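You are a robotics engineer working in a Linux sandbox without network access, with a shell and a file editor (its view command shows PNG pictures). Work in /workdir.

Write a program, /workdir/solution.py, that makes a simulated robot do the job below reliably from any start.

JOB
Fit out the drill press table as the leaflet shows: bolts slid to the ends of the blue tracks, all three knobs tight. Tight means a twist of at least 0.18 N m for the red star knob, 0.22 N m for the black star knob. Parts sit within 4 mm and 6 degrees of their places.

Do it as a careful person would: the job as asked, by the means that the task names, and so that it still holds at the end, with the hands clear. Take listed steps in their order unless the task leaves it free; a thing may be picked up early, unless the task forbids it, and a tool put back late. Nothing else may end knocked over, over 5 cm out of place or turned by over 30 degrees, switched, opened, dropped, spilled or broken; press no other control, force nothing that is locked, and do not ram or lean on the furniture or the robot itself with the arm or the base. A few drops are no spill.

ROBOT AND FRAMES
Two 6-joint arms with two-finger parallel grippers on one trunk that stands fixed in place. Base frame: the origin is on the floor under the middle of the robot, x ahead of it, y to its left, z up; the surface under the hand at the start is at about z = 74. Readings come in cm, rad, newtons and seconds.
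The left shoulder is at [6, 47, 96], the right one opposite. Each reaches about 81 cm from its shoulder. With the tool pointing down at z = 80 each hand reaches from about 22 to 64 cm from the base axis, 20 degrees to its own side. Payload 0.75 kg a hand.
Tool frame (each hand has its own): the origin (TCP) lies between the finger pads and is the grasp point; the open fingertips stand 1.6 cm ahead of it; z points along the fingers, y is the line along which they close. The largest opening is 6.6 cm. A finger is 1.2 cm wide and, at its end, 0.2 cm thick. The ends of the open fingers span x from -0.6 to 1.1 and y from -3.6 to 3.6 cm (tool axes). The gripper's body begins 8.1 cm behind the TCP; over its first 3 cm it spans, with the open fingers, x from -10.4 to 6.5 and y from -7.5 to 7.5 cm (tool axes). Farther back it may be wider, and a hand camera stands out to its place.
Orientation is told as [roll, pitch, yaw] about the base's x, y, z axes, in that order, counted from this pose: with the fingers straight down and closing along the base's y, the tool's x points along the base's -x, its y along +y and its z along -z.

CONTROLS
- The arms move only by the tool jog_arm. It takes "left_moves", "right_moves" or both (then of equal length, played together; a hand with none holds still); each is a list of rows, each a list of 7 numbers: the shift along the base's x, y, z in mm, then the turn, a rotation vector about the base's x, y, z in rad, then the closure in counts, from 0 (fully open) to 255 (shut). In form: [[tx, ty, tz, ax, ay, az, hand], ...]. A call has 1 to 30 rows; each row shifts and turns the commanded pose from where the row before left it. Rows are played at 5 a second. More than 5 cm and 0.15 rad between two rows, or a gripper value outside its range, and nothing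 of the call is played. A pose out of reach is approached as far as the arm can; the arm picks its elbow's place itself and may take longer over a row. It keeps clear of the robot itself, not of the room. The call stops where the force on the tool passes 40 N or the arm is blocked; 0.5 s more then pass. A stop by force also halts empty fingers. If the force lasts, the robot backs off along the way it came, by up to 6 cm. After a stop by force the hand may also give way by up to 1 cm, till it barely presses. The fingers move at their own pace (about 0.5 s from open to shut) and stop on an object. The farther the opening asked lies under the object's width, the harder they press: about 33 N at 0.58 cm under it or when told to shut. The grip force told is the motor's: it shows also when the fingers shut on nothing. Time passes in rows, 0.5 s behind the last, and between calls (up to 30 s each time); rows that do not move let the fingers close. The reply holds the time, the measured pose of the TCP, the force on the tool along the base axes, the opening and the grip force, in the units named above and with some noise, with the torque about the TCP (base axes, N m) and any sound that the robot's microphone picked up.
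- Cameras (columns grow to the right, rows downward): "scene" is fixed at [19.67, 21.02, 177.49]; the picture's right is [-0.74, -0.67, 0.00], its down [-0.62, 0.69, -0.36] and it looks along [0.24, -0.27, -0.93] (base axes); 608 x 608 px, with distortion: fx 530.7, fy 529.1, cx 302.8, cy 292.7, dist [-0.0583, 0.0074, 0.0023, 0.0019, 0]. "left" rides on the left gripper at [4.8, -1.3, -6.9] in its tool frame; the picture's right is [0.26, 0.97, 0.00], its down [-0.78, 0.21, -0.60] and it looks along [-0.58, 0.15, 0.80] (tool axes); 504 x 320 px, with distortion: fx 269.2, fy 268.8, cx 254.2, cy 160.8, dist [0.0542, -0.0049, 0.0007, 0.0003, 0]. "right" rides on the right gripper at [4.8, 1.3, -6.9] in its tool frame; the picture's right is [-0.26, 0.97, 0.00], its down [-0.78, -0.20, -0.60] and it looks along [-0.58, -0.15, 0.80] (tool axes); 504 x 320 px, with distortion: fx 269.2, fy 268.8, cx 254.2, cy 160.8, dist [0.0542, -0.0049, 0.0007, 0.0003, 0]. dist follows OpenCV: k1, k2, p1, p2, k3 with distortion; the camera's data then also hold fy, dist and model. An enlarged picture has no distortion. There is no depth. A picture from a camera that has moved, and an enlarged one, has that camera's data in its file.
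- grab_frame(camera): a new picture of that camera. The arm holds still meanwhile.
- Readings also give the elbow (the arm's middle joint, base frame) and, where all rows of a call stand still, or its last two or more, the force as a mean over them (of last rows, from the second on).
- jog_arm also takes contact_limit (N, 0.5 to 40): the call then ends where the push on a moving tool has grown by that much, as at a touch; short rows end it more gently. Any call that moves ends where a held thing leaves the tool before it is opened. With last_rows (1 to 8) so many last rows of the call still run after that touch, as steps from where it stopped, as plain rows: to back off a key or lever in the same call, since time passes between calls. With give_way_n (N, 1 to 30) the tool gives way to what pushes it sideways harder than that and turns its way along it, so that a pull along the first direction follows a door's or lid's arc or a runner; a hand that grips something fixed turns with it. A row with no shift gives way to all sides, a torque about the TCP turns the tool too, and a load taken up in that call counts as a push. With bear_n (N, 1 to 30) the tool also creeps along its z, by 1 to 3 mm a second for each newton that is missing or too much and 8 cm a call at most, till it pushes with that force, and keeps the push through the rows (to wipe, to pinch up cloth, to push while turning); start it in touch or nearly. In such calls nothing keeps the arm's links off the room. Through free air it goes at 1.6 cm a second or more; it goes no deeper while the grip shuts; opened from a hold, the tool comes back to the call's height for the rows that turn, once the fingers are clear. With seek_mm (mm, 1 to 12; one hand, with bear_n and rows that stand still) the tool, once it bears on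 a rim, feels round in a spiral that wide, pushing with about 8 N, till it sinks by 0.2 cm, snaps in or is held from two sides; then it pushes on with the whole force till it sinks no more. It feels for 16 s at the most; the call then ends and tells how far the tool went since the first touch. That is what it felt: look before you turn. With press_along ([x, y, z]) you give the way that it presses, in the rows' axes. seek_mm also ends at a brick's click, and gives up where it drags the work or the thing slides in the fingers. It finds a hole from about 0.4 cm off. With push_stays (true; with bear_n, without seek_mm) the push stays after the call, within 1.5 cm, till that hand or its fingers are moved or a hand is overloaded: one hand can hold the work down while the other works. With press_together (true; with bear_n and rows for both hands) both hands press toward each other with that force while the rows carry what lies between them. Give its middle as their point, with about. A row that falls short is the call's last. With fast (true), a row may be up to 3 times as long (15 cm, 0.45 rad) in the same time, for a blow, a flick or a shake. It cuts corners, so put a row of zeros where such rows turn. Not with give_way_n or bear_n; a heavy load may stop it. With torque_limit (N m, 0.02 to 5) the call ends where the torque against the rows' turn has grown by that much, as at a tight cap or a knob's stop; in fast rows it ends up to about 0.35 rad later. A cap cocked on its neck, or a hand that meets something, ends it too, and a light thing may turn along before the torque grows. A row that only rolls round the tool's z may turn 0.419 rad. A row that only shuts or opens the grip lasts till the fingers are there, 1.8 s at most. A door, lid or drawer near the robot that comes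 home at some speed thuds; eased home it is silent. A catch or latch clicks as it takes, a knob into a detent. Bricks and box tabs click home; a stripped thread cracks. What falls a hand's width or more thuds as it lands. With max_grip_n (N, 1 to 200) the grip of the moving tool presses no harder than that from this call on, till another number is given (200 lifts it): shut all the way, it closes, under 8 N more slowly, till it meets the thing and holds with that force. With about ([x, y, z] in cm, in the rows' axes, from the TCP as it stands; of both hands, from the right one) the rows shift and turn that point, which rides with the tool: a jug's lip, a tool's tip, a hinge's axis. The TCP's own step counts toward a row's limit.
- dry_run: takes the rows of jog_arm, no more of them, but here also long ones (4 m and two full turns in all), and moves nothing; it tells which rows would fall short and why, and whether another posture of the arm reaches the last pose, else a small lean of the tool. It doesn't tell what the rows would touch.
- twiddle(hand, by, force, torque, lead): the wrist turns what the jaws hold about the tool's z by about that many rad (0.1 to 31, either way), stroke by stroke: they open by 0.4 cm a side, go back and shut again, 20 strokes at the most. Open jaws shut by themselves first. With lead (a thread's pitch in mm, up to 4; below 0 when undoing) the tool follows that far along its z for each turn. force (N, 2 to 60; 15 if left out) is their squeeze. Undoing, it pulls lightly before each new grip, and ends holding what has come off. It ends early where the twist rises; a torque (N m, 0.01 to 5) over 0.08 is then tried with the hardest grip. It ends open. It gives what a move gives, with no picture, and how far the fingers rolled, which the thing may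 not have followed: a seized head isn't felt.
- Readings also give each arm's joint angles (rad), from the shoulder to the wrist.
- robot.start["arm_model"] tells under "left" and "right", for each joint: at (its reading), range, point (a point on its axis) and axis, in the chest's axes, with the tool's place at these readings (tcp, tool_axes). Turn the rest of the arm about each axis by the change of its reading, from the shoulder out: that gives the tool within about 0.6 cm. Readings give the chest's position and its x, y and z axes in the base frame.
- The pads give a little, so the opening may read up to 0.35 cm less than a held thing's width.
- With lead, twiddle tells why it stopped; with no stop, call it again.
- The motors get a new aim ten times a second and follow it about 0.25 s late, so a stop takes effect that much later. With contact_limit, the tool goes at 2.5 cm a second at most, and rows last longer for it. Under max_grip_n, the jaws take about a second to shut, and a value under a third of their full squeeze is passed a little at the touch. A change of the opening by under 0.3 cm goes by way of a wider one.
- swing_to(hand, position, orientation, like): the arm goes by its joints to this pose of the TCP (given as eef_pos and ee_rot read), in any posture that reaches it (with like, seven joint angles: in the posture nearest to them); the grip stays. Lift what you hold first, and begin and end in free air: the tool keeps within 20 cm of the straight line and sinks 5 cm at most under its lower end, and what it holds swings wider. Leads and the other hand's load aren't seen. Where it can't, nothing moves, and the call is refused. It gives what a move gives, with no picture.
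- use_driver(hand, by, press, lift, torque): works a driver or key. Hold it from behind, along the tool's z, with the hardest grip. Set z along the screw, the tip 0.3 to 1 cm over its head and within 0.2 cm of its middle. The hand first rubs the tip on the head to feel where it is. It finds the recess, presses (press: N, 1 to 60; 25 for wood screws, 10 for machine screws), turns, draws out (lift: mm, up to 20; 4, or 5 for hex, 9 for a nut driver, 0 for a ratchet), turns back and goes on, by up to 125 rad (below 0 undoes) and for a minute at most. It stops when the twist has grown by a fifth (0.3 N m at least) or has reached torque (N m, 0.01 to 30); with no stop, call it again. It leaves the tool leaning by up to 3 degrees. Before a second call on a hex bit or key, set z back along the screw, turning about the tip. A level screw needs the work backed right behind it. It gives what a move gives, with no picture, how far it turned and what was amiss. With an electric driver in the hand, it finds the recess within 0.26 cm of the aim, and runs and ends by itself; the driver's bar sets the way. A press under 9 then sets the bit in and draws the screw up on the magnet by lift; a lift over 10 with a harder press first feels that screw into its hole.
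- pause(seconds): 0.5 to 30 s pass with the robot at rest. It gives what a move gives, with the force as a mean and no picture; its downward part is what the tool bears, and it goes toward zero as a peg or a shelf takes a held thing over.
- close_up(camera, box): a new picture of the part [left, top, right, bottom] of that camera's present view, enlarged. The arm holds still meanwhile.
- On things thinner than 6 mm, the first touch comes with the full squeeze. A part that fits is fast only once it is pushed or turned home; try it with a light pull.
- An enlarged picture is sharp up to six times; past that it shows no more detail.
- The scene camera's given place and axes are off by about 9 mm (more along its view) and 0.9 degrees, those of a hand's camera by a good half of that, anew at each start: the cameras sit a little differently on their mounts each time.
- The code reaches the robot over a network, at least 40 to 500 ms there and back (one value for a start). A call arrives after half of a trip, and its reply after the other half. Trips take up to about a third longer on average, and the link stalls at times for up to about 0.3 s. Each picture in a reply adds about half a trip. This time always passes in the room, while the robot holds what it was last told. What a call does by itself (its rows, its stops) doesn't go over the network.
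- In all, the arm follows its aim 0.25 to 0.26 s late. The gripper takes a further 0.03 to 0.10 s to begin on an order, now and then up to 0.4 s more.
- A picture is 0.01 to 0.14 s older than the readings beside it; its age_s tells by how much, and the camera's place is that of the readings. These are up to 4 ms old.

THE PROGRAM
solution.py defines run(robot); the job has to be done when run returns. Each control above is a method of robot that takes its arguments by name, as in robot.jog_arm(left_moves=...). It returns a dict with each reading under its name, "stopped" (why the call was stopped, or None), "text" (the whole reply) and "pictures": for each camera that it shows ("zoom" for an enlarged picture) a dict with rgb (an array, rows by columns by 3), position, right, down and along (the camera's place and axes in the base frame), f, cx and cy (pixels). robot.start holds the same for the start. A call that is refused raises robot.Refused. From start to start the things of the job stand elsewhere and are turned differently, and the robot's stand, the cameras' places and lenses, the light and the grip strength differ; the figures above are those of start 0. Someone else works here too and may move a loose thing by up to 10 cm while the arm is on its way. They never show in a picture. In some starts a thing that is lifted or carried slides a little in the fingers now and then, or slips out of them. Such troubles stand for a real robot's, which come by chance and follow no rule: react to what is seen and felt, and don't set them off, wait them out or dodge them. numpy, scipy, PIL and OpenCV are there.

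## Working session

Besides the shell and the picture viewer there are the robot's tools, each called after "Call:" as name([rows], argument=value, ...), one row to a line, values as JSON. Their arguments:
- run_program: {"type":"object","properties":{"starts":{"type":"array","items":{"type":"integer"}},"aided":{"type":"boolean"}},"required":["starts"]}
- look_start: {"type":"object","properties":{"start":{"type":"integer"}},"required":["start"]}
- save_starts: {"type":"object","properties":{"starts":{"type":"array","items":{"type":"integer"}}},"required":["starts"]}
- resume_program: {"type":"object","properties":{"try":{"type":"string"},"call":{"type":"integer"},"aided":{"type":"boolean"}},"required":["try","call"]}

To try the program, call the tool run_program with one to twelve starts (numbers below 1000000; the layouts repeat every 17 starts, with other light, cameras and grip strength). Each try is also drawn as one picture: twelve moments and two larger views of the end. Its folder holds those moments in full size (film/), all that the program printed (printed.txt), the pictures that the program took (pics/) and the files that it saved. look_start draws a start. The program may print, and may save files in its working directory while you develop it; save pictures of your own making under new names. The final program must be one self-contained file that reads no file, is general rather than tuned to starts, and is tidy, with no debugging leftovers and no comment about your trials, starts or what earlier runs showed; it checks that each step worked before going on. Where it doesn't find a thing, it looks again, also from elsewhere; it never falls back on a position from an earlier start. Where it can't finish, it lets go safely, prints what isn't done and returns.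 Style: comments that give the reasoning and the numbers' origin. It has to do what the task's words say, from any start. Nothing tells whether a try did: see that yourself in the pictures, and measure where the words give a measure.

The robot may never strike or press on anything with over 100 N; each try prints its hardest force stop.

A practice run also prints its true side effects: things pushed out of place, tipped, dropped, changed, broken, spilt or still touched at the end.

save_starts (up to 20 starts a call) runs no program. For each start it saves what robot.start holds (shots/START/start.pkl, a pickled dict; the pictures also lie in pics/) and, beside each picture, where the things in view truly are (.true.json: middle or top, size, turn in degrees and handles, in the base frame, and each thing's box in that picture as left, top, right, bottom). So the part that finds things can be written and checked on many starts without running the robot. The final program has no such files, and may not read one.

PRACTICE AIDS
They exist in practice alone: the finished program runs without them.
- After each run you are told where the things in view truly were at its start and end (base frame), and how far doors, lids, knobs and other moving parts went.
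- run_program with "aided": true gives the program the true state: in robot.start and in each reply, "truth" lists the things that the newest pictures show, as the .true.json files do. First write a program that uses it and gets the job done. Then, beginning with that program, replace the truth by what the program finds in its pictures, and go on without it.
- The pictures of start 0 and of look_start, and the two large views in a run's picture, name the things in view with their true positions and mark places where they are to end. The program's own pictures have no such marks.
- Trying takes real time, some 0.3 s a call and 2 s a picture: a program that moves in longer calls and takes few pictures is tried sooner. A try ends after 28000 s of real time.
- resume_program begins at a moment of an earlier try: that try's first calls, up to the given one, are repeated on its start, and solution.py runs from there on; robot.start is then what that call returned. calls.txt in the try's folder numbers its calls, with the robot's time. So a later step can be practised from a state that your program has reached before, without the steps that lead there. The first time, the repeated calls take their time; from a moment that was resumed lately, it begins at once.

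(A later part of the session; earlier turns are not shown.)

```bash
        """The belief after measurements that were linearised at x."""
        A = H.T @ (H * weights[:, None])
        P = np.linalg.solve(np.eye(len(x)) + self.P @ A, self.P)
        return self.x + P @ (H.T @ (weights * misses) + A @ (x - self.x)), (P + P.T) / 2


class Frame:
    """Something with an uncertain pose, in the room or riding on a parent."""

    def __init__(self, belief, base=np.eye(4), spread=np.zeros(6), parent=None):
        self.belief, self.own = belief, belief.add(np.zeros(6))
        self.put(base, spread, parent)

    def put(self, base, spread, parent=None):
        self.base, self.parent = base, parent
        self.belief.reset(self.own, spread)

    def loosen(self, spread):
        self.belief.fade(self.own, 1.0, np.diag(np.square(spread)))

    def slots(self):
        return np.r_[self.own, self.parent.slots()] if self.parent else self.own

    def local(self, x=None):
        return self.base @ step((self.belief.x if x is None else x)[self.own])

    def pose(self, x=None):
        return self.parent.pose(x) @ self.local(x) if self.parent else self.local(x)


class Thing(Frame):
    """A part of the job. Until it has been found, its place is not known."""

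    def __init__(self, belief, name, shape):
        super().__init__(belief)
        self.name, self.shape, self.known = name, shape, False

    def put(self, base, spread, parent=None):
        super().put(base, spread, parent)
        self.known = True


def align(picture, thing, others, least=0.5):
    """Fit a thing to a picture. The belief takes the fit if enough edges agree.

    Returns the share of the expected edge points that were found, or None if
    too little of the thing is in view to tell.
    """
    belief, camera = thing.belief, picture.camera
    slots = np.r_[thing.slots(), camera.slots()]

    def in_camera(x):
        return inv(camera.pose(x)) @ thing.pose(x)

    x, P, share = belief.x, belief.P, 0.0
    for attempt in range(4):
        back = inv(camera.pose(x))
        scene = [(t.shape, back @ t.pose(x), t.pose(x)[2, :3])
                 for t in {thing, *others} if t.known]
        T = in_camera(x)
        edges = Edges(picture, thing.shape, T, scene)
        if len(edges.points) < 10:
            return None
        D, slopes = belief.derivative(in_camera, x, slots), edges.slopes(T)
        covariance = D @ P @ D.T
        doubt = np.sqrt(((slopes @ covariance) * slopes).sum(1).max())
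        edges.scan(int(np.clip(3 * doubt, 6 if attempt == 1 else 3, 60)))
        expected = edges.vote(slopes, covariance) if doubt > 1.5 else np.zeros(len(slopes))
        width = (2.0 + 0.05 * edges.reach, 3.0, 1.5, 1.5)[attempt]
        offsets, found = edges.pick(expected, width)
        # An edge is located to 0.25 px and modelled to 0.12 mm. Its points share
        # these errors, so a whole edge counts as no more than four points.
        sigma = np.hypot(0.25, 0.012 * picture.f[0] / edges.depth)
        count = np.bincount(edges.lines, found)[edges.lines]
        weights = found * np.minimum(1, 4 / (count + 1e-6)) / sigma ** 2
        misses, off = offsets, offsets - expected
        for scale in (width, width / 2, 0, 0):
            robust = 1 / (1 + (off / np.maximum(scale, 2 * sigma)) ** 2)
            x, P = belief.updated(x, slopes @ D, misses, weights * robust)
            misses = off = offsets - edges.moved(in_camera(x))
        share = (found & (abs(misses) < 0.5 + 2.5 * sigma)).mean()
        if attempt and abs(offsets - misses).max() < 1:
            break
    if share >= least:
        belief.x, belief.P = x, P
    return share


EOF
cat > src/f_arm.py <<'EOF'
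# ---------------------------------------------------------------- arms

JOINTS = [0, 1, 3, 4, 5, 6]  # the readings' third joint is a fixed one
TICK = 2 * np.pi / 4096  # the step in which the joint readings change
OPENING = 6.6
# How far a joint's command must lead before the joint follows, and how far
# gravity offsets that band, as measured in small steps back and forth.
FRICTION = np.array([3, 21, 10, 14, 5, 3]) * 1e-3
SAG = np.array([0, 0, -22, 0, 10, 0]) * 1e-3
STRETCH = 0.9  # the wrist stays this far inside its full reach


class Chain:
    """The arm's nominal kinematics, from the model that the robot gives."""

    def __init__(self, model, chest):
        self.at, self.range = (np.array(model[k])[JOINTS] for k in ("at", "range"))
        self.points = apply(chest, np.array(model["point"])[JOINTS])
        self.axes = unit(np.array(model["axis"])[JOINTS] @ chest[:3, :3].T)
        self.tool = chest @ pose(squared(model["tool_axes"]), model["tcp"])
        self.shoulder, elbow, wrist = self.points[[1, 2, 4]]
        self.upper, self.fore = norm(elbow - self.shoulder), norm(wrist - elbow)
        self.hand = norm(self.tool[:3, 3] - wrist)
        self.zero = self.at[:3] - self.reach_out(wrist)
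        self.fore_sign = np.sign(self.axes[3] @ (wrist - elbow))

    def forward(self, q):
        """The tool's pose, and its Jacobian in the base's axes."""
        T, axes, points = np.eye(4), np.zeros((6, 3)), np.zeros((6, 3))
        for i, (axis, point) in enumerate(zip(self.axes, self.points)):
            axes[i], points[i] = T[:3, :3] @ axis, apply(T, point)
            R = turn(axis * (q[i] - self.at[i]))
            T = T @ pose(R, point - R @ point)
        T = T @ self.tool
        return T, np.c_[np.cross(axes, T[:3, 3] - points), axes].T

    def reach_out(self, wrist):
        """Waist, shoulder and elbow for a wrist point, by the law of cosines."""
        d = wrist - self.shoulder
        out, far = norm(d[:2]), norm(d)
        upper = np.arctan2(d[2], out) + np.arccos(np.clip(
            (self.upper ** 2 + far ** 2 - self.fore ** 2) / (2 * self.upper * far), -1, 1))
        fore = np.arctan2(d[2] - self.upper * np.sin(upper), out - self.upper * np.cos(upper))
        return np.array([np.arctan2(d[1], d[0]) * self.axes[0, 2], -upper, upper - fore])

    def spare(self, place, along):
        """How much farther the wrist could go, for tools at place that point along."""
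        return self.upper + self.fore - norm(place - self.hand * along - self.shoulder)

    def inverse(self, T):
        along = T[:3, 2]
        q = np.r_[self.zero + self.reach_out(T[:3, 3] - self.hand * along), 0, 0, 0]
        fore, pitch = self.forward(q)[1][3:, 3:5].T
        fore = fore * self.fore_sign
        q[3] = self.fore_sign * np.arctan2(along @ pitch, along @ np.cross(pitch, fore))
        q[4] = np.arccos(along @ fore)
        now, J = self.forward(q)
        q[5] = turn_of(T[:3, :3] @ now[:3, :3].T) @ J[3:, 5]
        for _ in range(2):  # Newton steps take out the rounding in the model
            now, J = self.forward(q)
            miss = np.r_[T[:3, 3] - now[:3, 3], turn_of(T[:3, :3] @ now[:3, :3].T)]
            q += np.clip(np.linalg.lstsq(J, miss, rcond=None)[0], -0.05, 0.05)
        return q


class Arm(Frame):
    """One arm. As a frame it is the tool's true pose: the readings, corrected."""

    # What the offsets leave unexplained; it changes over some 10 cm of travel.
    UNEXPLAINED = np.array([0.05, 0.05, 0.04, 0.0015, 0.0015, 0.0015])

    def __init__(self, robot, belief, side):
        super().__init__(belief, spread=self.UNEXPLAINED)
        self.robot, self.side, start = robot, side, robot.start
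        self.chain = Chain(start["arm_model"][side],
                           pose(squared(start["chest axes"]), start["chest position"]))
        # The task's "some millimetres and 2 to 6 degrees" lie mostly in the wrist.
        self.offsets = belief.add([0.015, 0.012, 0.015, 0.05, 0.05, 0.05])
        self.footing = belief.add([0.2, 0.2, 0.2, 0.004, 0.004, 0.0])
        self.q = np.array(start[side + "_joint angles"])[JOINTS]
        self.held, self.closure = None, 0
        self.fingers = [Thing(belief, "finger", FINGERS[s]) for s in (-1, 1)]
        self.note(start)
        self.command = self.q + SAG
        self.lead = SAG + np.array([-FRICTION, FRICTION])  # when going back, forth
        self.way = np.zeros(6)
        self.view = Picture(start["pictures"][side], None)
        self.mount = inv(self.chain.forward(self.q)[0]) @ self.view.read
        self.camera = Frame(belief, self.mount, [0.4] * 3 + [0.007] * 3, self)

    # ---- where it is

    def slots(self):
        return np.r_[self.own, self.offsets, self.footing]

    def stand(self, x):
        return shift(*self.chain.shoulder) @ step(x[self.footing]) @ shift(*-self.chain.shoulder)

    def pose(self, x=None):
        x = self.belief.x if x is None else x
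        return self.stand(x) @ self.chain.forward(self.q + x[self.offsets])[0] @ self.local(x)

    def joints_for(self, T):
        """The readings at which the tool truly is at T."""
        x = self.belief.x
        return self.chain.inverse(inv(self.stand(x)) @ T @ inv(self.local())) - x[self.offsets]

    def reaches(self, T, stretch=STRETCH):
        if self.chain.spare(T[:3, 3], T[:3, 2]) < stretch:
            return False
        q = self.joints_for(T)
        return bool(((q > self.chain.range[:, 0] + 0.1) & (q < self.chain.range[:, 1] - 0.1)).all()
                    and abs(q[3]) < 1.4 and q[4] > 0.3)  # clear of the wrist's singularity

    def moved_to(self, read):
        q = self.chain.inverse(read)
        change, self.q = abs(q - self.q), q
        kept = np.exp(-(change @ [6, 6, 3, 2, 2, 2]))
        T, J = self.chain.forward(q)
        J = np.r_[T[:3, :3].T @ J[:3], T[:3, :3].T @ J[3:]]
        rounding = J * np.where(change > TICK / 2, TICK / 3, TICK / 8)
        self.belief.fade(self.own, kept, (1 - kept ** 2) * np.diag(self.UNEXPLAINED ** 2)
                         + rounding @ rounding.T)

    def note(self, reply):
        self.reply, self.gap = reply, reply[self.side + "_finger_gap"]
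        self.moved_to(pose(Rotation.from_euler("xyz", reply[self.side + "_ee_rot"]).as_matrix()
                           @ DOWN, reply[self.side + "_eef_pos"]))
        for finger, side in zip(self.fingers, (-1, 1)):
            finger.put(shift(y=side * self.gap / 2), [0, 0.015, 0, 0, 0, 0], self)

    def picture(self, point=None, width=None):
        """A new picture; with a point, an enlargement of width cm around it."""
        if point is None:
            data = self.robot.grab_frame(camera=self.side)["pictures"][self.side]
        else:
            data = enlarge(self.robot, self.side, self.view,
                           apply(inv(self.camera.pose()), point), width)
        picture = Picture(data, self.camera)
        self.moved_to(picture.read @ inv(self.mount))
        return picture

    # ---- how it moves

    def play(self, commands, **options):
        """Send joint commands, one to a row. False if the robot cut them short."""
        poses = [self.chain.forward(q)[0] for q in [self.command, *commands]]
        rows = [[*(10 * (b[:3, 3] - a[:3, 3])).tolist(),
                 *turn_of(b[:3, :3] @ a[:3, :3].T).tolist(), self.closure]
                for a, b in zip(poses, poses[1:])]
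        for i in range(0, len(rows), 30):
            self.note(self.robot.jog_arm(**{self.side + "_moves": rows[i:i + 30]}, **options))
            if self.reply["stopped"]:
                self.resume()
                return False
        self.command = commands[-1]
        return True

    def resume(self):
        """After a stop, or a move that the robot made itself, its command is where it stands."""
        self.command, self.way = self.q + SAG, np.zeros(6)

    def between(self, a, b, stride):
        """Joint commands from a to b, within jog_arm's limits of 5 cm and 0.15 rad."""
        poses = [self.chain.forward(q)[0] for q in np.linspace(a, b, 9)]
        size = np.array([step_of(inv(s) @ t) for s, t in zip(poses, poses[1:])])
        count = 8 * max(norm(size[:, :3]).max() / stride, norm(size[:, 3:]).max() / 0.135)
        return list(np.linspace(a, b, int(count) + 2)[1:])

    def follow(self, goals, stride=3.0, push=0.0, **options):
        """Go through these readings, each joint's command leading it by its friction."""
        commands, here, way = [self.command], self.q, self.way
        for goal in goals:
            going = np.sign(goal - here) * (abs(goal - here) > 0.6 * TICK)
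            lead = np.where(going > 0, self.lead[1], np.where(going < 0, self.lead[0],
                                                              self.lead.mean(0)))
            if (going != way).any():  # take up the slack before anything is to move
                commands += self.between(commands[-1], here + lead, 4.0)
            commands += self.between(commands[-1], goal + lead + push, stride)
            here, way = goal, going
        self.way = way
        return self.play(commands[1:], **options)

    def learn(self):
        """Take the joints' present lag as their friction, unless it is too much for that."""
        lag = np.clip(self.command - self.q, SAG - 1.6 * FRICTION - 0.012,
                      SAG + 1.6 * FRICTION + 0.012)
        for joint in np.flatnonzero(self.way):
            self.lead[int(self.way[joint] > 0), joint] = lag[joint]

    def grip(self, gap, force=200):
        """Open or shut to this gap; the fingers stop on what is between them."""
        self.closure = float(np.clip(255 * (1 - gap / OPENING), 0, 255))
        self.play([self.command] * 3, max_grip_n=force)


def enlarge(robot, name, view, point, width):
    """A close-up, width cm wide, of a point in the camera's axes; sharp up to six times."""
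    half = view.size / 2 * np.clip(width * view.f[0] / point[2] / view.size[0], 1 / 6, 1)
    middle = np.clip(view.project(point), half, view.size - half)
    box = np.rint(np.r_[middle - half, middle + half]).astype(int).tolist()
    return robot.close_up(camera=name, box=box)["pictures"]["zoom"]


EOF
cat > src/dev.py <<'EOF'
# ================================================================ development only
import ctypes, os, pickle, sys, threading, time, traceback
np.set_printoptions(precision=2, suppress=True, linewidth=200)
LIMIT = 1500
class Dev:
    n = 0; log = []; truth = {}; pics = 0; t0 = 0; t = 0; k = 0
    def __init__(s, robot):
        s.r = robot; s.start = robot.start; s.Refused = robot.Refused; s.keep('start', {}, robot.start)
    def keep(s, name, kw, r):
        d = {k: v for k, v in r.items() if k not in ('pictures', 'text')}
        if r.get('stopped') or name not in ('jog_arm', 'grab_frame', 'close_up', 'start'):
            print('   #%d %s stopped=%s | %s' % (Dev.n, name, r.get('stopped'), ' | '.join(l for l in r['text'].split('\n') if not l.startswith(('left_', 'right_', 'chest', 't:')) and 'joints allow' not in l)))
        else:
            for l in r['text'].split('\n'):
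                if 'sound' in l or 'heard' in l: print('   #%d %s' % (Dev.n, l))
        Dev.t = r.get('t', Dev.t); Dev.log.append((name, kw, d))
        if r.get('truth'): Dev.truth = r['truth']
    def __getattr__(s, name):
        def call(**kw):
            if time.time() - Dev.t0 > LIMIT: raise KeyboardInterrupt('watchdog')
            Dev.n += 1; Dev.pics += name in ('grab_frame', 'close_up')
            r = getattr(s.r, name)(**kw); s.keep(name, kw, r); return r
        return call
def say(*a): print('[%d t%.0f r%.0f]' % (Dev.n, Dev.t, time.time() - Dev.t0), *a, flush=True)
def true_of(name):
    return [(t['centre'], t['yaw'], t['tilt']) for t in Dev.truth if name in t['name']]
def overlay(picture, thing, others, label):
    back = inv(picture.camera.pose())
    scene = [(t.shape, back @ t.pose(), t.pose()[2, :3]) for t in {thing, *others} if t.known]
    e = Edges(picture, thing.shape, back @ thing.pose(), scene)
    if not hasattr(picture, 'vis'):
        picture.vis = np.ascontiguousarray(np.clip(picture.rgb[..., ::-1], 0, 255).astype(np.uint8)); Dev.k += 1; picture.tag = '%04d_%d' % (Dev.n, Dev.k % 10); picture.line = 0
    if len(e.points):
        e.scan(3); off, ok = e.pick(np.zeros(len(e.points)), 1.5)
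        for q, o in zip(e.pixels, ok): cv2.circle(picture.vis, tuple(np.rint(q * 16).astype(int).tolist()), 14, (0, 255, 0) if o else (255, 0, 255), -1, cv2.LINE_AA, 4)
    picture.line += 1
    cv2.putText(picture.vis, label, (3, picture.vis.shape[0] + 8 - 13 * picture.line), 0, 0.42, (0, 255, 255), 1)
    cv2.imwrite('o%s.jpg' % picture.tag, picture.vis, [1, 88])
_align = align
def align(picture, thing, others, *a, **k):
    r = _align(picture, thing, others, *a, **k)
    if r is not None: overlay(picture, thing, others, '%s %.2f' % (thing.name, r))
    return r
def guarded(main):
    def run(robot):
        Dev.t0 = time.time(); me = threading.get_ident(); done = threading.Event()
        def dog():
            last = -1
            while not done.wait(120):
                if Dev.n == last or time.time() - Dev.t0 > LIMIT + 60:
                    print('WATCHDOG', flush=True)
                    ctypes.pythonapi.PyThreadState_SetAsyncExc(ctypes.c_ulong(me), ctypes.py_object(KeyboardInterrupt))
                    if not done.wait(60): os._exit(3)
                last = Dev.n
        threading.Thread(target=dog, daemon=True).start()
        try: main(Dev(robot))
        except BaseException: print(traceback.format_exc()[-1500:])
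        finally:
            done.set(); say('end; pictures', Dev.pics, 'cpu %.0f' % time.process_time()); pickle.dump(Dev.log, open('log.pkl', 'wb'))
    return run
EOF
cat > build.sh <<'EOF'
#!/bin/bash
# ./build.sh            final program
# ./build.sh dev [main] development build (log, overlays, watchdog), optionally with another run()
cd /workdir
cat src/[a-z]_*.py > solution.py
if [ "$1" = dev ]; then cat src/dev.py $2 >> solution.py; echo 'run = guarded(run)' >> solution.py; fi
cat src/[a-z]_*.py > tmp/lib.py
python3 -m py_compile solution.py
EOF
chmod +x build.sh; rm src/exp_base.py; ./build.sh
cat > tmp/off.py <<'EOF'
from lib import *
import json,glob,pickle
from mont import mont
from scipy.optimize import least_squares
np.set_printoptions(precision=2, suppress=True, linewidth=200)
def load(f,cam=None):
    d=json.load(open(f.replace('.png','.json'))); d['rgb']=cv2.imread(f)[...,::-1]; return Picture(d,cam)
def show(ims,out='/workdir/tmp/a.png',cols=3,scale=1): mont([np.ascontiguousarray(np.clip(i[...,::-1],0,255).astype(np.uint8)) for i in ims],cols,out,scale)
def wire(pic,shape,T,im=None,col=(0,255,0)):
    im=np.clip(pic.rgb,0,255).astype(np.uint8).copy() if im is None else im
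    e=Edges(pic,shape,T,[(shape,T,UP)])
    for q in e.pixels: cv2.circle(im,tuple(np.rint(q*16).astype(int).tolist()),12,col,-1,cv2.LINE_AA,4)
    return im
EOF
cat > tmp/fing.py <<'EOF'
from off import *
# triangulate finger corners picked by hand, start 7 zooms 065 (6.6) and 071 (g=200)
d='/workdir/runs/005_start7/pics/'; X=pickle.load(open('cal.pkl','rb'))[1]@step(np.array([-.37,.05,.8,-.002,.005,.003]))
print(X)
a,b=load(d+'065_zoom.png'),load(d+'071_zoom.png'); g2=6.6*(1-200/255)
def ray(p,uv): return X[:3,:3]@np.r_[(np.array(uv)-p.centre)/p.f,1]
for nm,s,u1,u2 in [('A-',-1,(47,176),(196,138)),('B-',-1,(72,222),(214,191)),('A+',1,(456,71),(283,114)),('B+',1,(456,132),(294,170))]:
    r1,r2=ray(a,u1),ray(b,u2); o1=X[:3,3]-[0,s*3.3,0]; o2=X[:3,3]-[0,s*g2/2,0]
    t=np.linalg.lstsq(np.c_[r1,-r2],o2-o1,rcond=None)[0]; print(nm,o1+t[0]*r1,o2+t[1]*r2)
ims=[]
for f,g in (('064_right',6.6),('070_right',g2),('073_right',0),('065_zoom',6.6),('071_zoom',g2),('074_zoom',0)):
    p=load(d+f+'.png'); p.rgb=255*(p.rgb/255)**.6; im=None
    for s in(-1,1): im=wire(p,FINGERS[s],inv(X)@shift(y=s*g/2),im)
    ims.append(im)
show(ims)
EOF
cd tmp; timeout 100 python3 fing.py; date
```

```text
[[-0.26 -0.77 -0.58  4.4 ]
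 [ 0.97 -0.21 -0.15  0.83]
 [-0.01 -0.6   0.8  -6.28]
 [ 0.    0.    0.    1.  ]]
A- [0.79 0.1  1.56] [0.81 0.1  1.57]
B- [-0.16  0.11  1.54] [-0.19  0.11  1.52]
A+ [0.86 0.09 1.54] [0.86 0.09 1.54]
B+ [-0.13  0.07  1.51] [-0.13  0.07  1.51]
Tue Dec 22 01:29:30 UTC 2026
```

View /workdir/tmp/a.png

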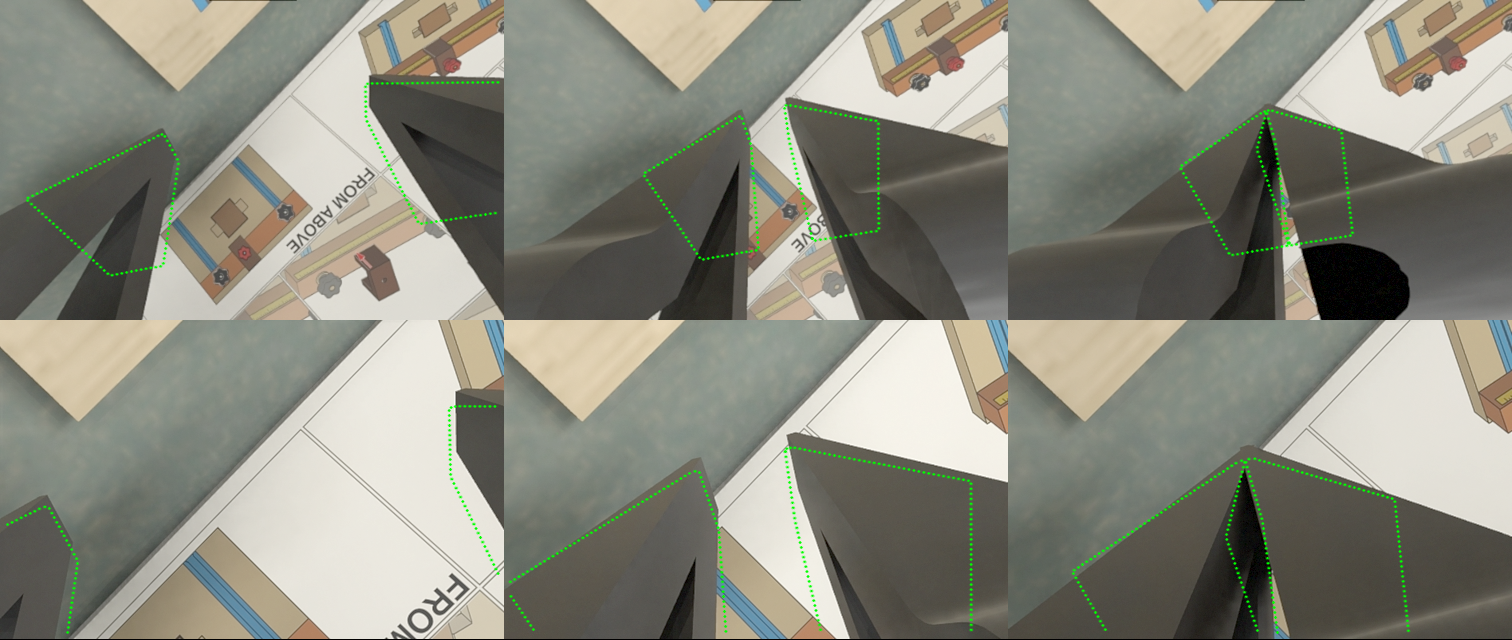

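```bash
cd /workdir && ls && cat build.sh && wc -l src/*.py && ls runs tmp
```

```text
__pycache__
build.sh
pics
runs
shots
solution.py
src
start0
tmp
#!/bin/bash
# ./build.sh            final program
# ./build.sh dev [main] development build (log, overlays, watchdog), optionally with another run()
cd /workdir
cat src/[a-z]_*.py > solution.py
if [ "$1" = dev ]; then cat src/dev.py $2 >> solution.py; echo 'run = guarded(run)' >> solution.py; fi
cat src/[a-z]_*.py > tmp/lib.py
python3 -m py_compile solution.py
   93 src/a_base.py
  132 src/b_solid.py
   93 src/c_parts.py
  155 src/d_edges.py
   60 src/dev.py
  121 src/e_belief.py
  204 src/f_arm.py
  858 total
runs:
002_start0
003_start0
004_start7
005_start24
005_start5
005_start7

tmp:
a.png
an1.py
an2.py
an3.py
an4.py
an5.py
an6.py
an7.py
an8.py
b.png
cal.pkl
fing.py
fits.pkl
fits2.pkl
kin.py
lib.py
mont.py
off.py
rect.py
t.py
vis0.py
vis1.py
```

```bash
cd /workdir && cat src/a_base.py src/b_solid.py src/c_parts.py
```

```text
"""Fit out the drill press table: bolts, insert, fence, washers, knobs, stop block.

The arms are soft and read some degrees off, while the fits leave about a
millimetre. So nothing is placed by the readings alone:
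- Every part has a model of solids. Its edges are matched to the pictures, and
  one Kalman filter holds the parts' poses, the joints' offsets and the
  cameras' mounts.
- The joints stick. Fine moves are made in joint space, with the command led
  ahead by the friction that each joint has just shown.
- The table is first slid to a place where the hands reach all of its seats.

Lengths are in cm and angles in rad. A pose is a 4 x 4 matrix.
"""
import itertools

import cv2
import numpy as np
from scipy import ndimage, sparse
from scipy.sparse.csgraph import dijkstra
from scipy.spatial.transform import Rotation

BENCH = 74.0  # height of the bench top, from the task
UP = np.array([0.0, 0.0, 1.0])
DOWN = np.diag([-1.0, 1.0, -1.0])  # the tool's axes at zero roll, pitch and yaw


class Failed(Exception):
    """A step did not work; the message says what was found."""


# ---------------------------------------------------------------- poses

def norm(v):
    return np.linalg.norm(v, axis=-1)


def unit(v):
    return np.asarray(v, float) / (norm(v)[..., None] + 1e-12)


def wrap(angle, period=2 * np.pi):
    return (angle + period / 2) % period - period / 2


def turn(vector):
    return cv2.Rodrigues(np.asarray(vector, float))[0]


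def turn_of(matrix):
    return Rotation.from_matrix(matrix).as_rotvec()


def pose(axes=np.eye(3), place=(0, 0, 0)):
    result = np.eye(4)
    result[:3, :3], result[:3, 3] = axes, place
    return result


def shift(x=0.0, y=0.0, z=0.0):
    return pose(place=(x, y, z))


def level(x, y, z, yaw):
    return pose(turn(UP * yaw), (x, y, z))


def yaw_of(T):
    return np.arctan2(T[1, 0], T[0, 0])


def inv(T):
    return pose(T[:3, :3].T, -T[:3, :3].T @ T[:3, 3])


def apply(T, points):
    return np.asarray(points, float) @ T[:3, :3].T + T[:3, 3]


def step(six):
    """The small motion (shift, rotation vector) as a pose."""
    return pose(turn(six[3:]), six[:3])


def step_of(T):
    return np.r_[T[:3, 3], turn_of(T[:3, :3])]


def squared(columns):
    """The rotation nearest to three rounded axes."""
    u, _, v = np.linalg.svd(np.array(columns, float).T)
    return u @ v


# ---------------------------------------------------------------- solids

# A colour is (mean log brightness, log red/green, log blue/green), measured in
# pictures against the bench mat beside it, so light and colour cast drop out.
# The last number is how far the brightness strays; steel mirrors the room.
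COLOURS = {
    "bench": (0.0, 0.0, 0.0, 0.2), "birch": (0.45, 0.2, -0.15, 0.2),
    "pocket": (0.1, 0.2, -0.17, 0.3), "blue": (-0.03, -0.5, 0.39, 0.2),
    "slot": (-0.35, -0.5, 0.4, 0.3), "cherry": (0.17, 0.5, -0.24, 0.2),
    "scale": (0.25, 0.26, -1.2, 0.25), "fibre": (0.09, 0.37, -0.22, 0.2),
    "walnut": (-0.14, 0.34, -0.06, 0.2), "bore": (-0.8, 0.45, -0.3, 0.5),
    "grey": (0.35, 0.08, 0.08, 0.2), "recess": (-0.4, 0.07, 0.1, 0.4),
    "steel": (0.6, 0.08, 0.09, 0.5), "brass": (-0.1, 0.32, -0.54, 0.3),
    "black": (-0.75, 0.1, 0.07, 0.3), "red": (-0.3, 1.25, 0.0, 0.25),
    "finger": (-0.6, 0.14, 0.03, 0.3), "paper": (0.75, 0.08, 0.05, 0.2),
}
PAINT = {name: i for i, name in enumerate(COLOURS)}
PALETTE = np.array(list(COLOURS.values()))
FAR = 1e6  # the depth of a ray that hits nothing


class Prism:
    """A convex solid between two level polygons, corners counterclockwise.

    A cut is taken away from the shape's other solids and paints what it bares.
    A solid that is not sharp hides things, but its edges are not looked for.
    """

    def __init__(self, outline, z0, z1, colour, top=None, cut=False, sharp=True):
        self.paint, self.cut, self.sharp = PAINT[colour], cut, sharp
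        low = np.c_[outline, np.full(len(outline), z0)]
        high = np.c_[outline if top is None else top, np.full(len(outline), z1)]
        sides = unit(np.cross(np.roll(low, -1, 0) - low, high - low))
        self.normals = np.r_[sides, [UP, -UP]]
        self.offsets = np.r_[(sides * low).sum(1), z1, -z0]
        self.corners = np.r_[low, high]
        self.lines = [np.array(line) for a, b in
                      ((low, np.roll(low, -1, 0)), (high, np.roll(high, -1, 0)), (low, high))
                      for line in zip(a, b)]

    def edges(self, eye):
        return self.lines

    def span(self, eye, rays):
        """Where each ray enters and leaves, and the normals that face it there."""
        rate = rays @ self.normals.T
        depth = (self.offsets - self.normals @ eye) / np.where(abs(rate) < 1e-9, 1e-9, rate)
        enter, leave = np.where(rate < 0, depth, -FAR), np.where(rate >= 0, depth, FAR)
        return (enter.max(1), leave.min(1),
                self.normals[enter.argmax(1)], -self.normals[leave.argmin(1)])


class Round(Prism):
    """An upright cylinder."""

    def __init__(self, radius, z0, z1, colour, at=(0, 0), **kind):
        self.radius, self.at, self.heights = radius, np.array(at, float), (z0, z1)
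        x, y = at
        super().__init__(rectangle(x - radius, x + radius, y - radius, y + radius),
                         z0, z1, colour, **kind)

    def rim(self, angles, z):
        return np.c_[self.at + self.radius * np.c_[np.cos(angles), np.sin(angles)],
                     np.broadcast_to(z, len(angles))]

    def edges(self, eye):
        rims = [self.rim(np.linspace(k, k + 1, 13) * np.pi / 2, z)
                for z in self.heights for k in range(4)]
        away = eye[:2] - self.at
        if norm(away) <= self.radius:
            return rims
        towards, half = np.arctan2(away[1], away[0]), np.arccos(self.radius / norm(away))
        return rims + [self.rim(np.full(2, towards + s * half), self.heights) for s in (-1, 1)]

    def span(self, eye, rays):
        enter, leave, front, back = super().span(eye, rays)
        away, flat = eye[:2] - self.at, rays[:, :2]
        a, b = (flat * flat).sum(1) + 1e-12, flat @ away
        root = b * b - a * (away @ away - self.radius ** 2)
        near, far = ((-b + s * np.sqrt(abs(root))) / a for s in (-1, 1))
        out = [np.c_[(away + flat * t[:, None]) / self.radius, 0 * t] for t in (near, far)]
        return (np.where(root > 0, np.maximum(enter, near), FAR), np.minimum(leave, far),
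                np.where((near > enter)[:, None], out[0], front),
                np.where((far < leave)[:, None], -out[1], back))


def rectangle(x0, x1, y0, y1):
    x0, x1, y0, y1 = *sorted((x0, x1)), *sorted((y0, y1))
    return np.array([(x0, y0), (x1, y0), (x1, y1), (x0, y1)], float)


def block(length, width, z0, z1, colour, at=(0, 0), **kind):
    return Prism(rectangle(-length / 2, length / 2, -width / 2, width / 2) + at,
                 z0, z1, colour, **kind)


class Shape:
    """Solids less cuts. It looks the same after a turn by its period."""

    def __init__(self, solids, period=2 * np.pi):
        self.solids, self.period = solids, period
        corners = np.concatenate([s.corners for s in solids if not s.cut])
        self.low, self.high = corners.min(0), corners.max(0)
        self.hull = Prism(rectangle(self.low[0], self.high[0], self.low[1], self.high[1]),
                          self.low[2], self.high[2], "bench")

    def cast(self, eye, rays):
        """The depth, paint and normal that each ray meets first."""
        depth, paint = np.full(len(rays), FAR), np.zeros(len(rays), int)
        normal = np.tile(UP, (len(rays), 1))
        enter, leave = self.hull.span(eye, rays)[:2]
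        near = np.flatnonzero((enter <= leave) & (leave > 0))
        if not len(near):
            return depth, paint, normal
        spans = [(s, s.span(eye, rays[near])) for s in self.solids]
        cuts = [(s.paint, span) for s, span in spans if s.cut]
        for solid, (enter, leave, facing, _) in spans:
            if solid.cut:
                continue
            colour = np.full(len(near), solid.paint)
            for cut_paint, (begin, end, _, wall) in cuts * 2:  # twice: cuts overlap
                inside = (begin <= enter) & (enter < end)
                if inside.any():
                    enter = np.where(inside, end, enter)
                    facing = np.where(inside[:, None], wall, facing)
                    colour[inside] = cut_paint
            hit = (0 < enter) & (enter < leave) & (enter < depth[near])
            depth[near[hit]], paint[near[hit]] = enter[hit], colour[hit]
            normal[near[hit]] = facing[hit]
        return depth, paint, normal


# ---------------------------------------------------------------- parts
# Sizes are measured in enlarged pictures and in the leaflet's view from above.
# Each part's origin is the middle of its foot. The table's x runs along the
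# fence, and its y along the tracks, from their mouths to their ends.

SKIN = 0.002  # lets a cut or an inlay break the surface that it lies in
TABLE_TOP = 2.4
TRACK_X, TRACK_MOUTH, TRACK_END = 9.5, -9.5, 7.44
CHANNEL_FLOOR, CHANNEL_ROOF = TABLE_TOP - 0.82, TABLE_TOP - 0.28
POCKET_Y, POCKET_WIDTH, POCKET_FLOOR = -1.2, 5.74, 1.0
BOLT_LENGTH, HEAD_LENGTH, HEAD_HEIGHT = 5.4, 2.4, 0.3
FENCE_Y = TRACK_END - HEAD_LENGTH / 2  # where the bolts stand when they are home
FENCE_TOP, STUD_X, STUD_TOP = 4.0, 2.5, 5.6
BLOCK_ROOF, BLOCK_TOP = 2.8, 3.8
WASHER_TOP, KNOB_TOP = 0.2, 2.2
BOARD_TOP, BOLT_SEAT, RIB_TOP = 1.2, 0.5, 2.2


def table_shape():
    top, at = TABLE_TOP, (0, POCKET_Y)
    solids = [block(28, 19, 0, top, "birch")]
    for length, width in ((POCKET_WIDTH, POCKET_WIDTH), (9.36, 2.36)):
        # The rim's 1 mm chamfer is as bright as the top; the edge shows below it.
        solids += [block(length, width, POCKET_FLOOR, top - 0.1, "pocket", at, cut=True),
                   block(length, width, top - 0.1 - SKIN, top + SKIN, "birch", at, cut=True,
                         sharp=False, top=at + rectangle(-0.5, 0.5, -0.5, 0.5)
                         * (length + 0.2, width + 0.2))]
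    for x in (-TRACK_X, TRACK_X):
        def strip(half, out, end=TRACK_END):
            return rectangle(x - half, x + half, TRACK_MOUTH - out, end)
        flare = strip(0.6, 2 * SKIN, TRACK_MOUTH + 0.45)
        flare[2:, 0] = x + 0.43, x - 0.43
        solids += [Prism(strip(0.955, SKIN), top - 0.95, top + SKIN, "blue"),
                   Prism(strip(0.87, 2 * SKIN), CHANNEL_FLOOR, CHANNEL_ROOF, "slot", cut=True),
                   Prism(strip(0.435, 2 * SKIN), CHANNEL_ROOF - SKIN, top + 2 * SKIN, "slot",
                         cut=True),
                   Prism(flare, CHANNEL_ROOF - SKIN, top + 2 * SKIN, "slot", cut=True)]
    return Shape(solids)


def bolt_shape():
    nose = [(0.65, 0.7), (0.27, HEAD_LENGTH / 2), (-0.27, HEAD_LENGTH / 2), (-0.65, 0.7)]
    return Shape([Prism(np.r_[nose, -np.array(nose)], 0, HEAD_HEIGHT, "steel"),
                  Round(0.4, HEAD_HEIGHT, BOLT_LENGTH - 0.06, "steel"),
                  Round(0.32, BOLT_LENGTH - 0.06, BOLT_LENGTH, "grey")], np.pi)


def fence_shape():
    return Shape([block(28, 4, 0, FENCE_TOP, "cherry"),
                  block(26.4, 2 * SKIN, 2.4, 3.6, "scale", (0, -2), sharp=False),
                  Round(0.3, FENCE_TOP, STUD_TOP, "steel", (STUD_X, 0))]
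                 + [Round(0.5, -SKIN, FENCE_TOP + SKIN, "bore", (x, 0), cut=True)
                    for x in (-TRACK_X, TRACK_X)])


def knob_shape(radius, ring, colour):
    """A star of six lobes on a hub, with a brass thread that shows on top."""
    solids = [Round(0.8 * radius, 1.1, KNOB_TOP, colour, sharp=False),
              Round(0.5 * radius, 0, 1.1, colour),
              Round(ring, 0, KNOB_TOP + SKIN, "brass"),
              Round(0.8 * ring, -SKIN, KNOB_TOP + 2 * SKIN, "bore", cut=True)]
    for a in np.arange(6) * np.pi / 3:
        solids.append(Round(0.27 * radius, 1.1, KNOB_TOP - 0.15, colour,
                            0.73 * radius * np.array([np.cos(a), np.sin(a)])))
    return Shape(solids, np.pi / 3)


TABLE, BOLT, FENCE = table_shape(), bolt_shape(), fence_shape()
BLACK_KNOB, RED_KNOB = knob_shape(2.0, 0.5, "black"), knob_shape(1.5, 0.4, "red")
INSERT = Shape([block(5.6, 5.6, 0, TABLE_TOP - POCKET_FLOOR, "fibre")], np.pi / 2)
WASHER = Shape([Round(1.2, 0, WASHER_TOP, "brass"),
                Round(0.45, -SKIN, WASHER_TOP + SKIN, "brass", cut=True)], 0.1)
STOP_BLOCK = Shape([block(3.6, 6.4, 0, BLOCK_TOP, "walnut"),
                    block(3.6 + SKIN, 4.2, -SKIN, BLOCK_ROOF, "walnut", cut=True),
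                    Round(0.4, BLOCK_ROOF - SKIN, BLOCK_TOP + SKIN, "bore", cut=True)], np.pi)
BOLT_PLACES, WASHER_PLACES = (-7.5, -2.5), (2.5, 7.5)  # along the hardware board
BOARD = Shape([block(20, 6, 0, BOARD_TOP, "grey")]
              + [block(1.6, 2.7, BOLT_SEAT, BOARD_TOP + SKIN, "recess", (x, 0), cut=True)
                 for x in BOLT_PLACES]
              + [block(1.0, 5.0, BOARD_TOP, RIB_TOP, "grey", (x, 0)) for x in WASHER_PLACES])

TIP = 1.6  # the fingertips' lead on the TCP, from the task


def finger_shape(side, p=(-0.6, 0.6, 0.12, -1.5, 1.6, 0.0, 1.6)):
    """One finger in the tool's axes, with its pad at y = 0; side is its sign of y."""
    return Shape([Prism(rectangle(p[3], p[4], side * p[5], side * p[6]), -2.0, TIP, "finger",
                        top=rectangle(p[0], p[1], 0, side * p[2]))])


FINGERS = {side: finger_shape(side) for side in (-1, 1)}
```

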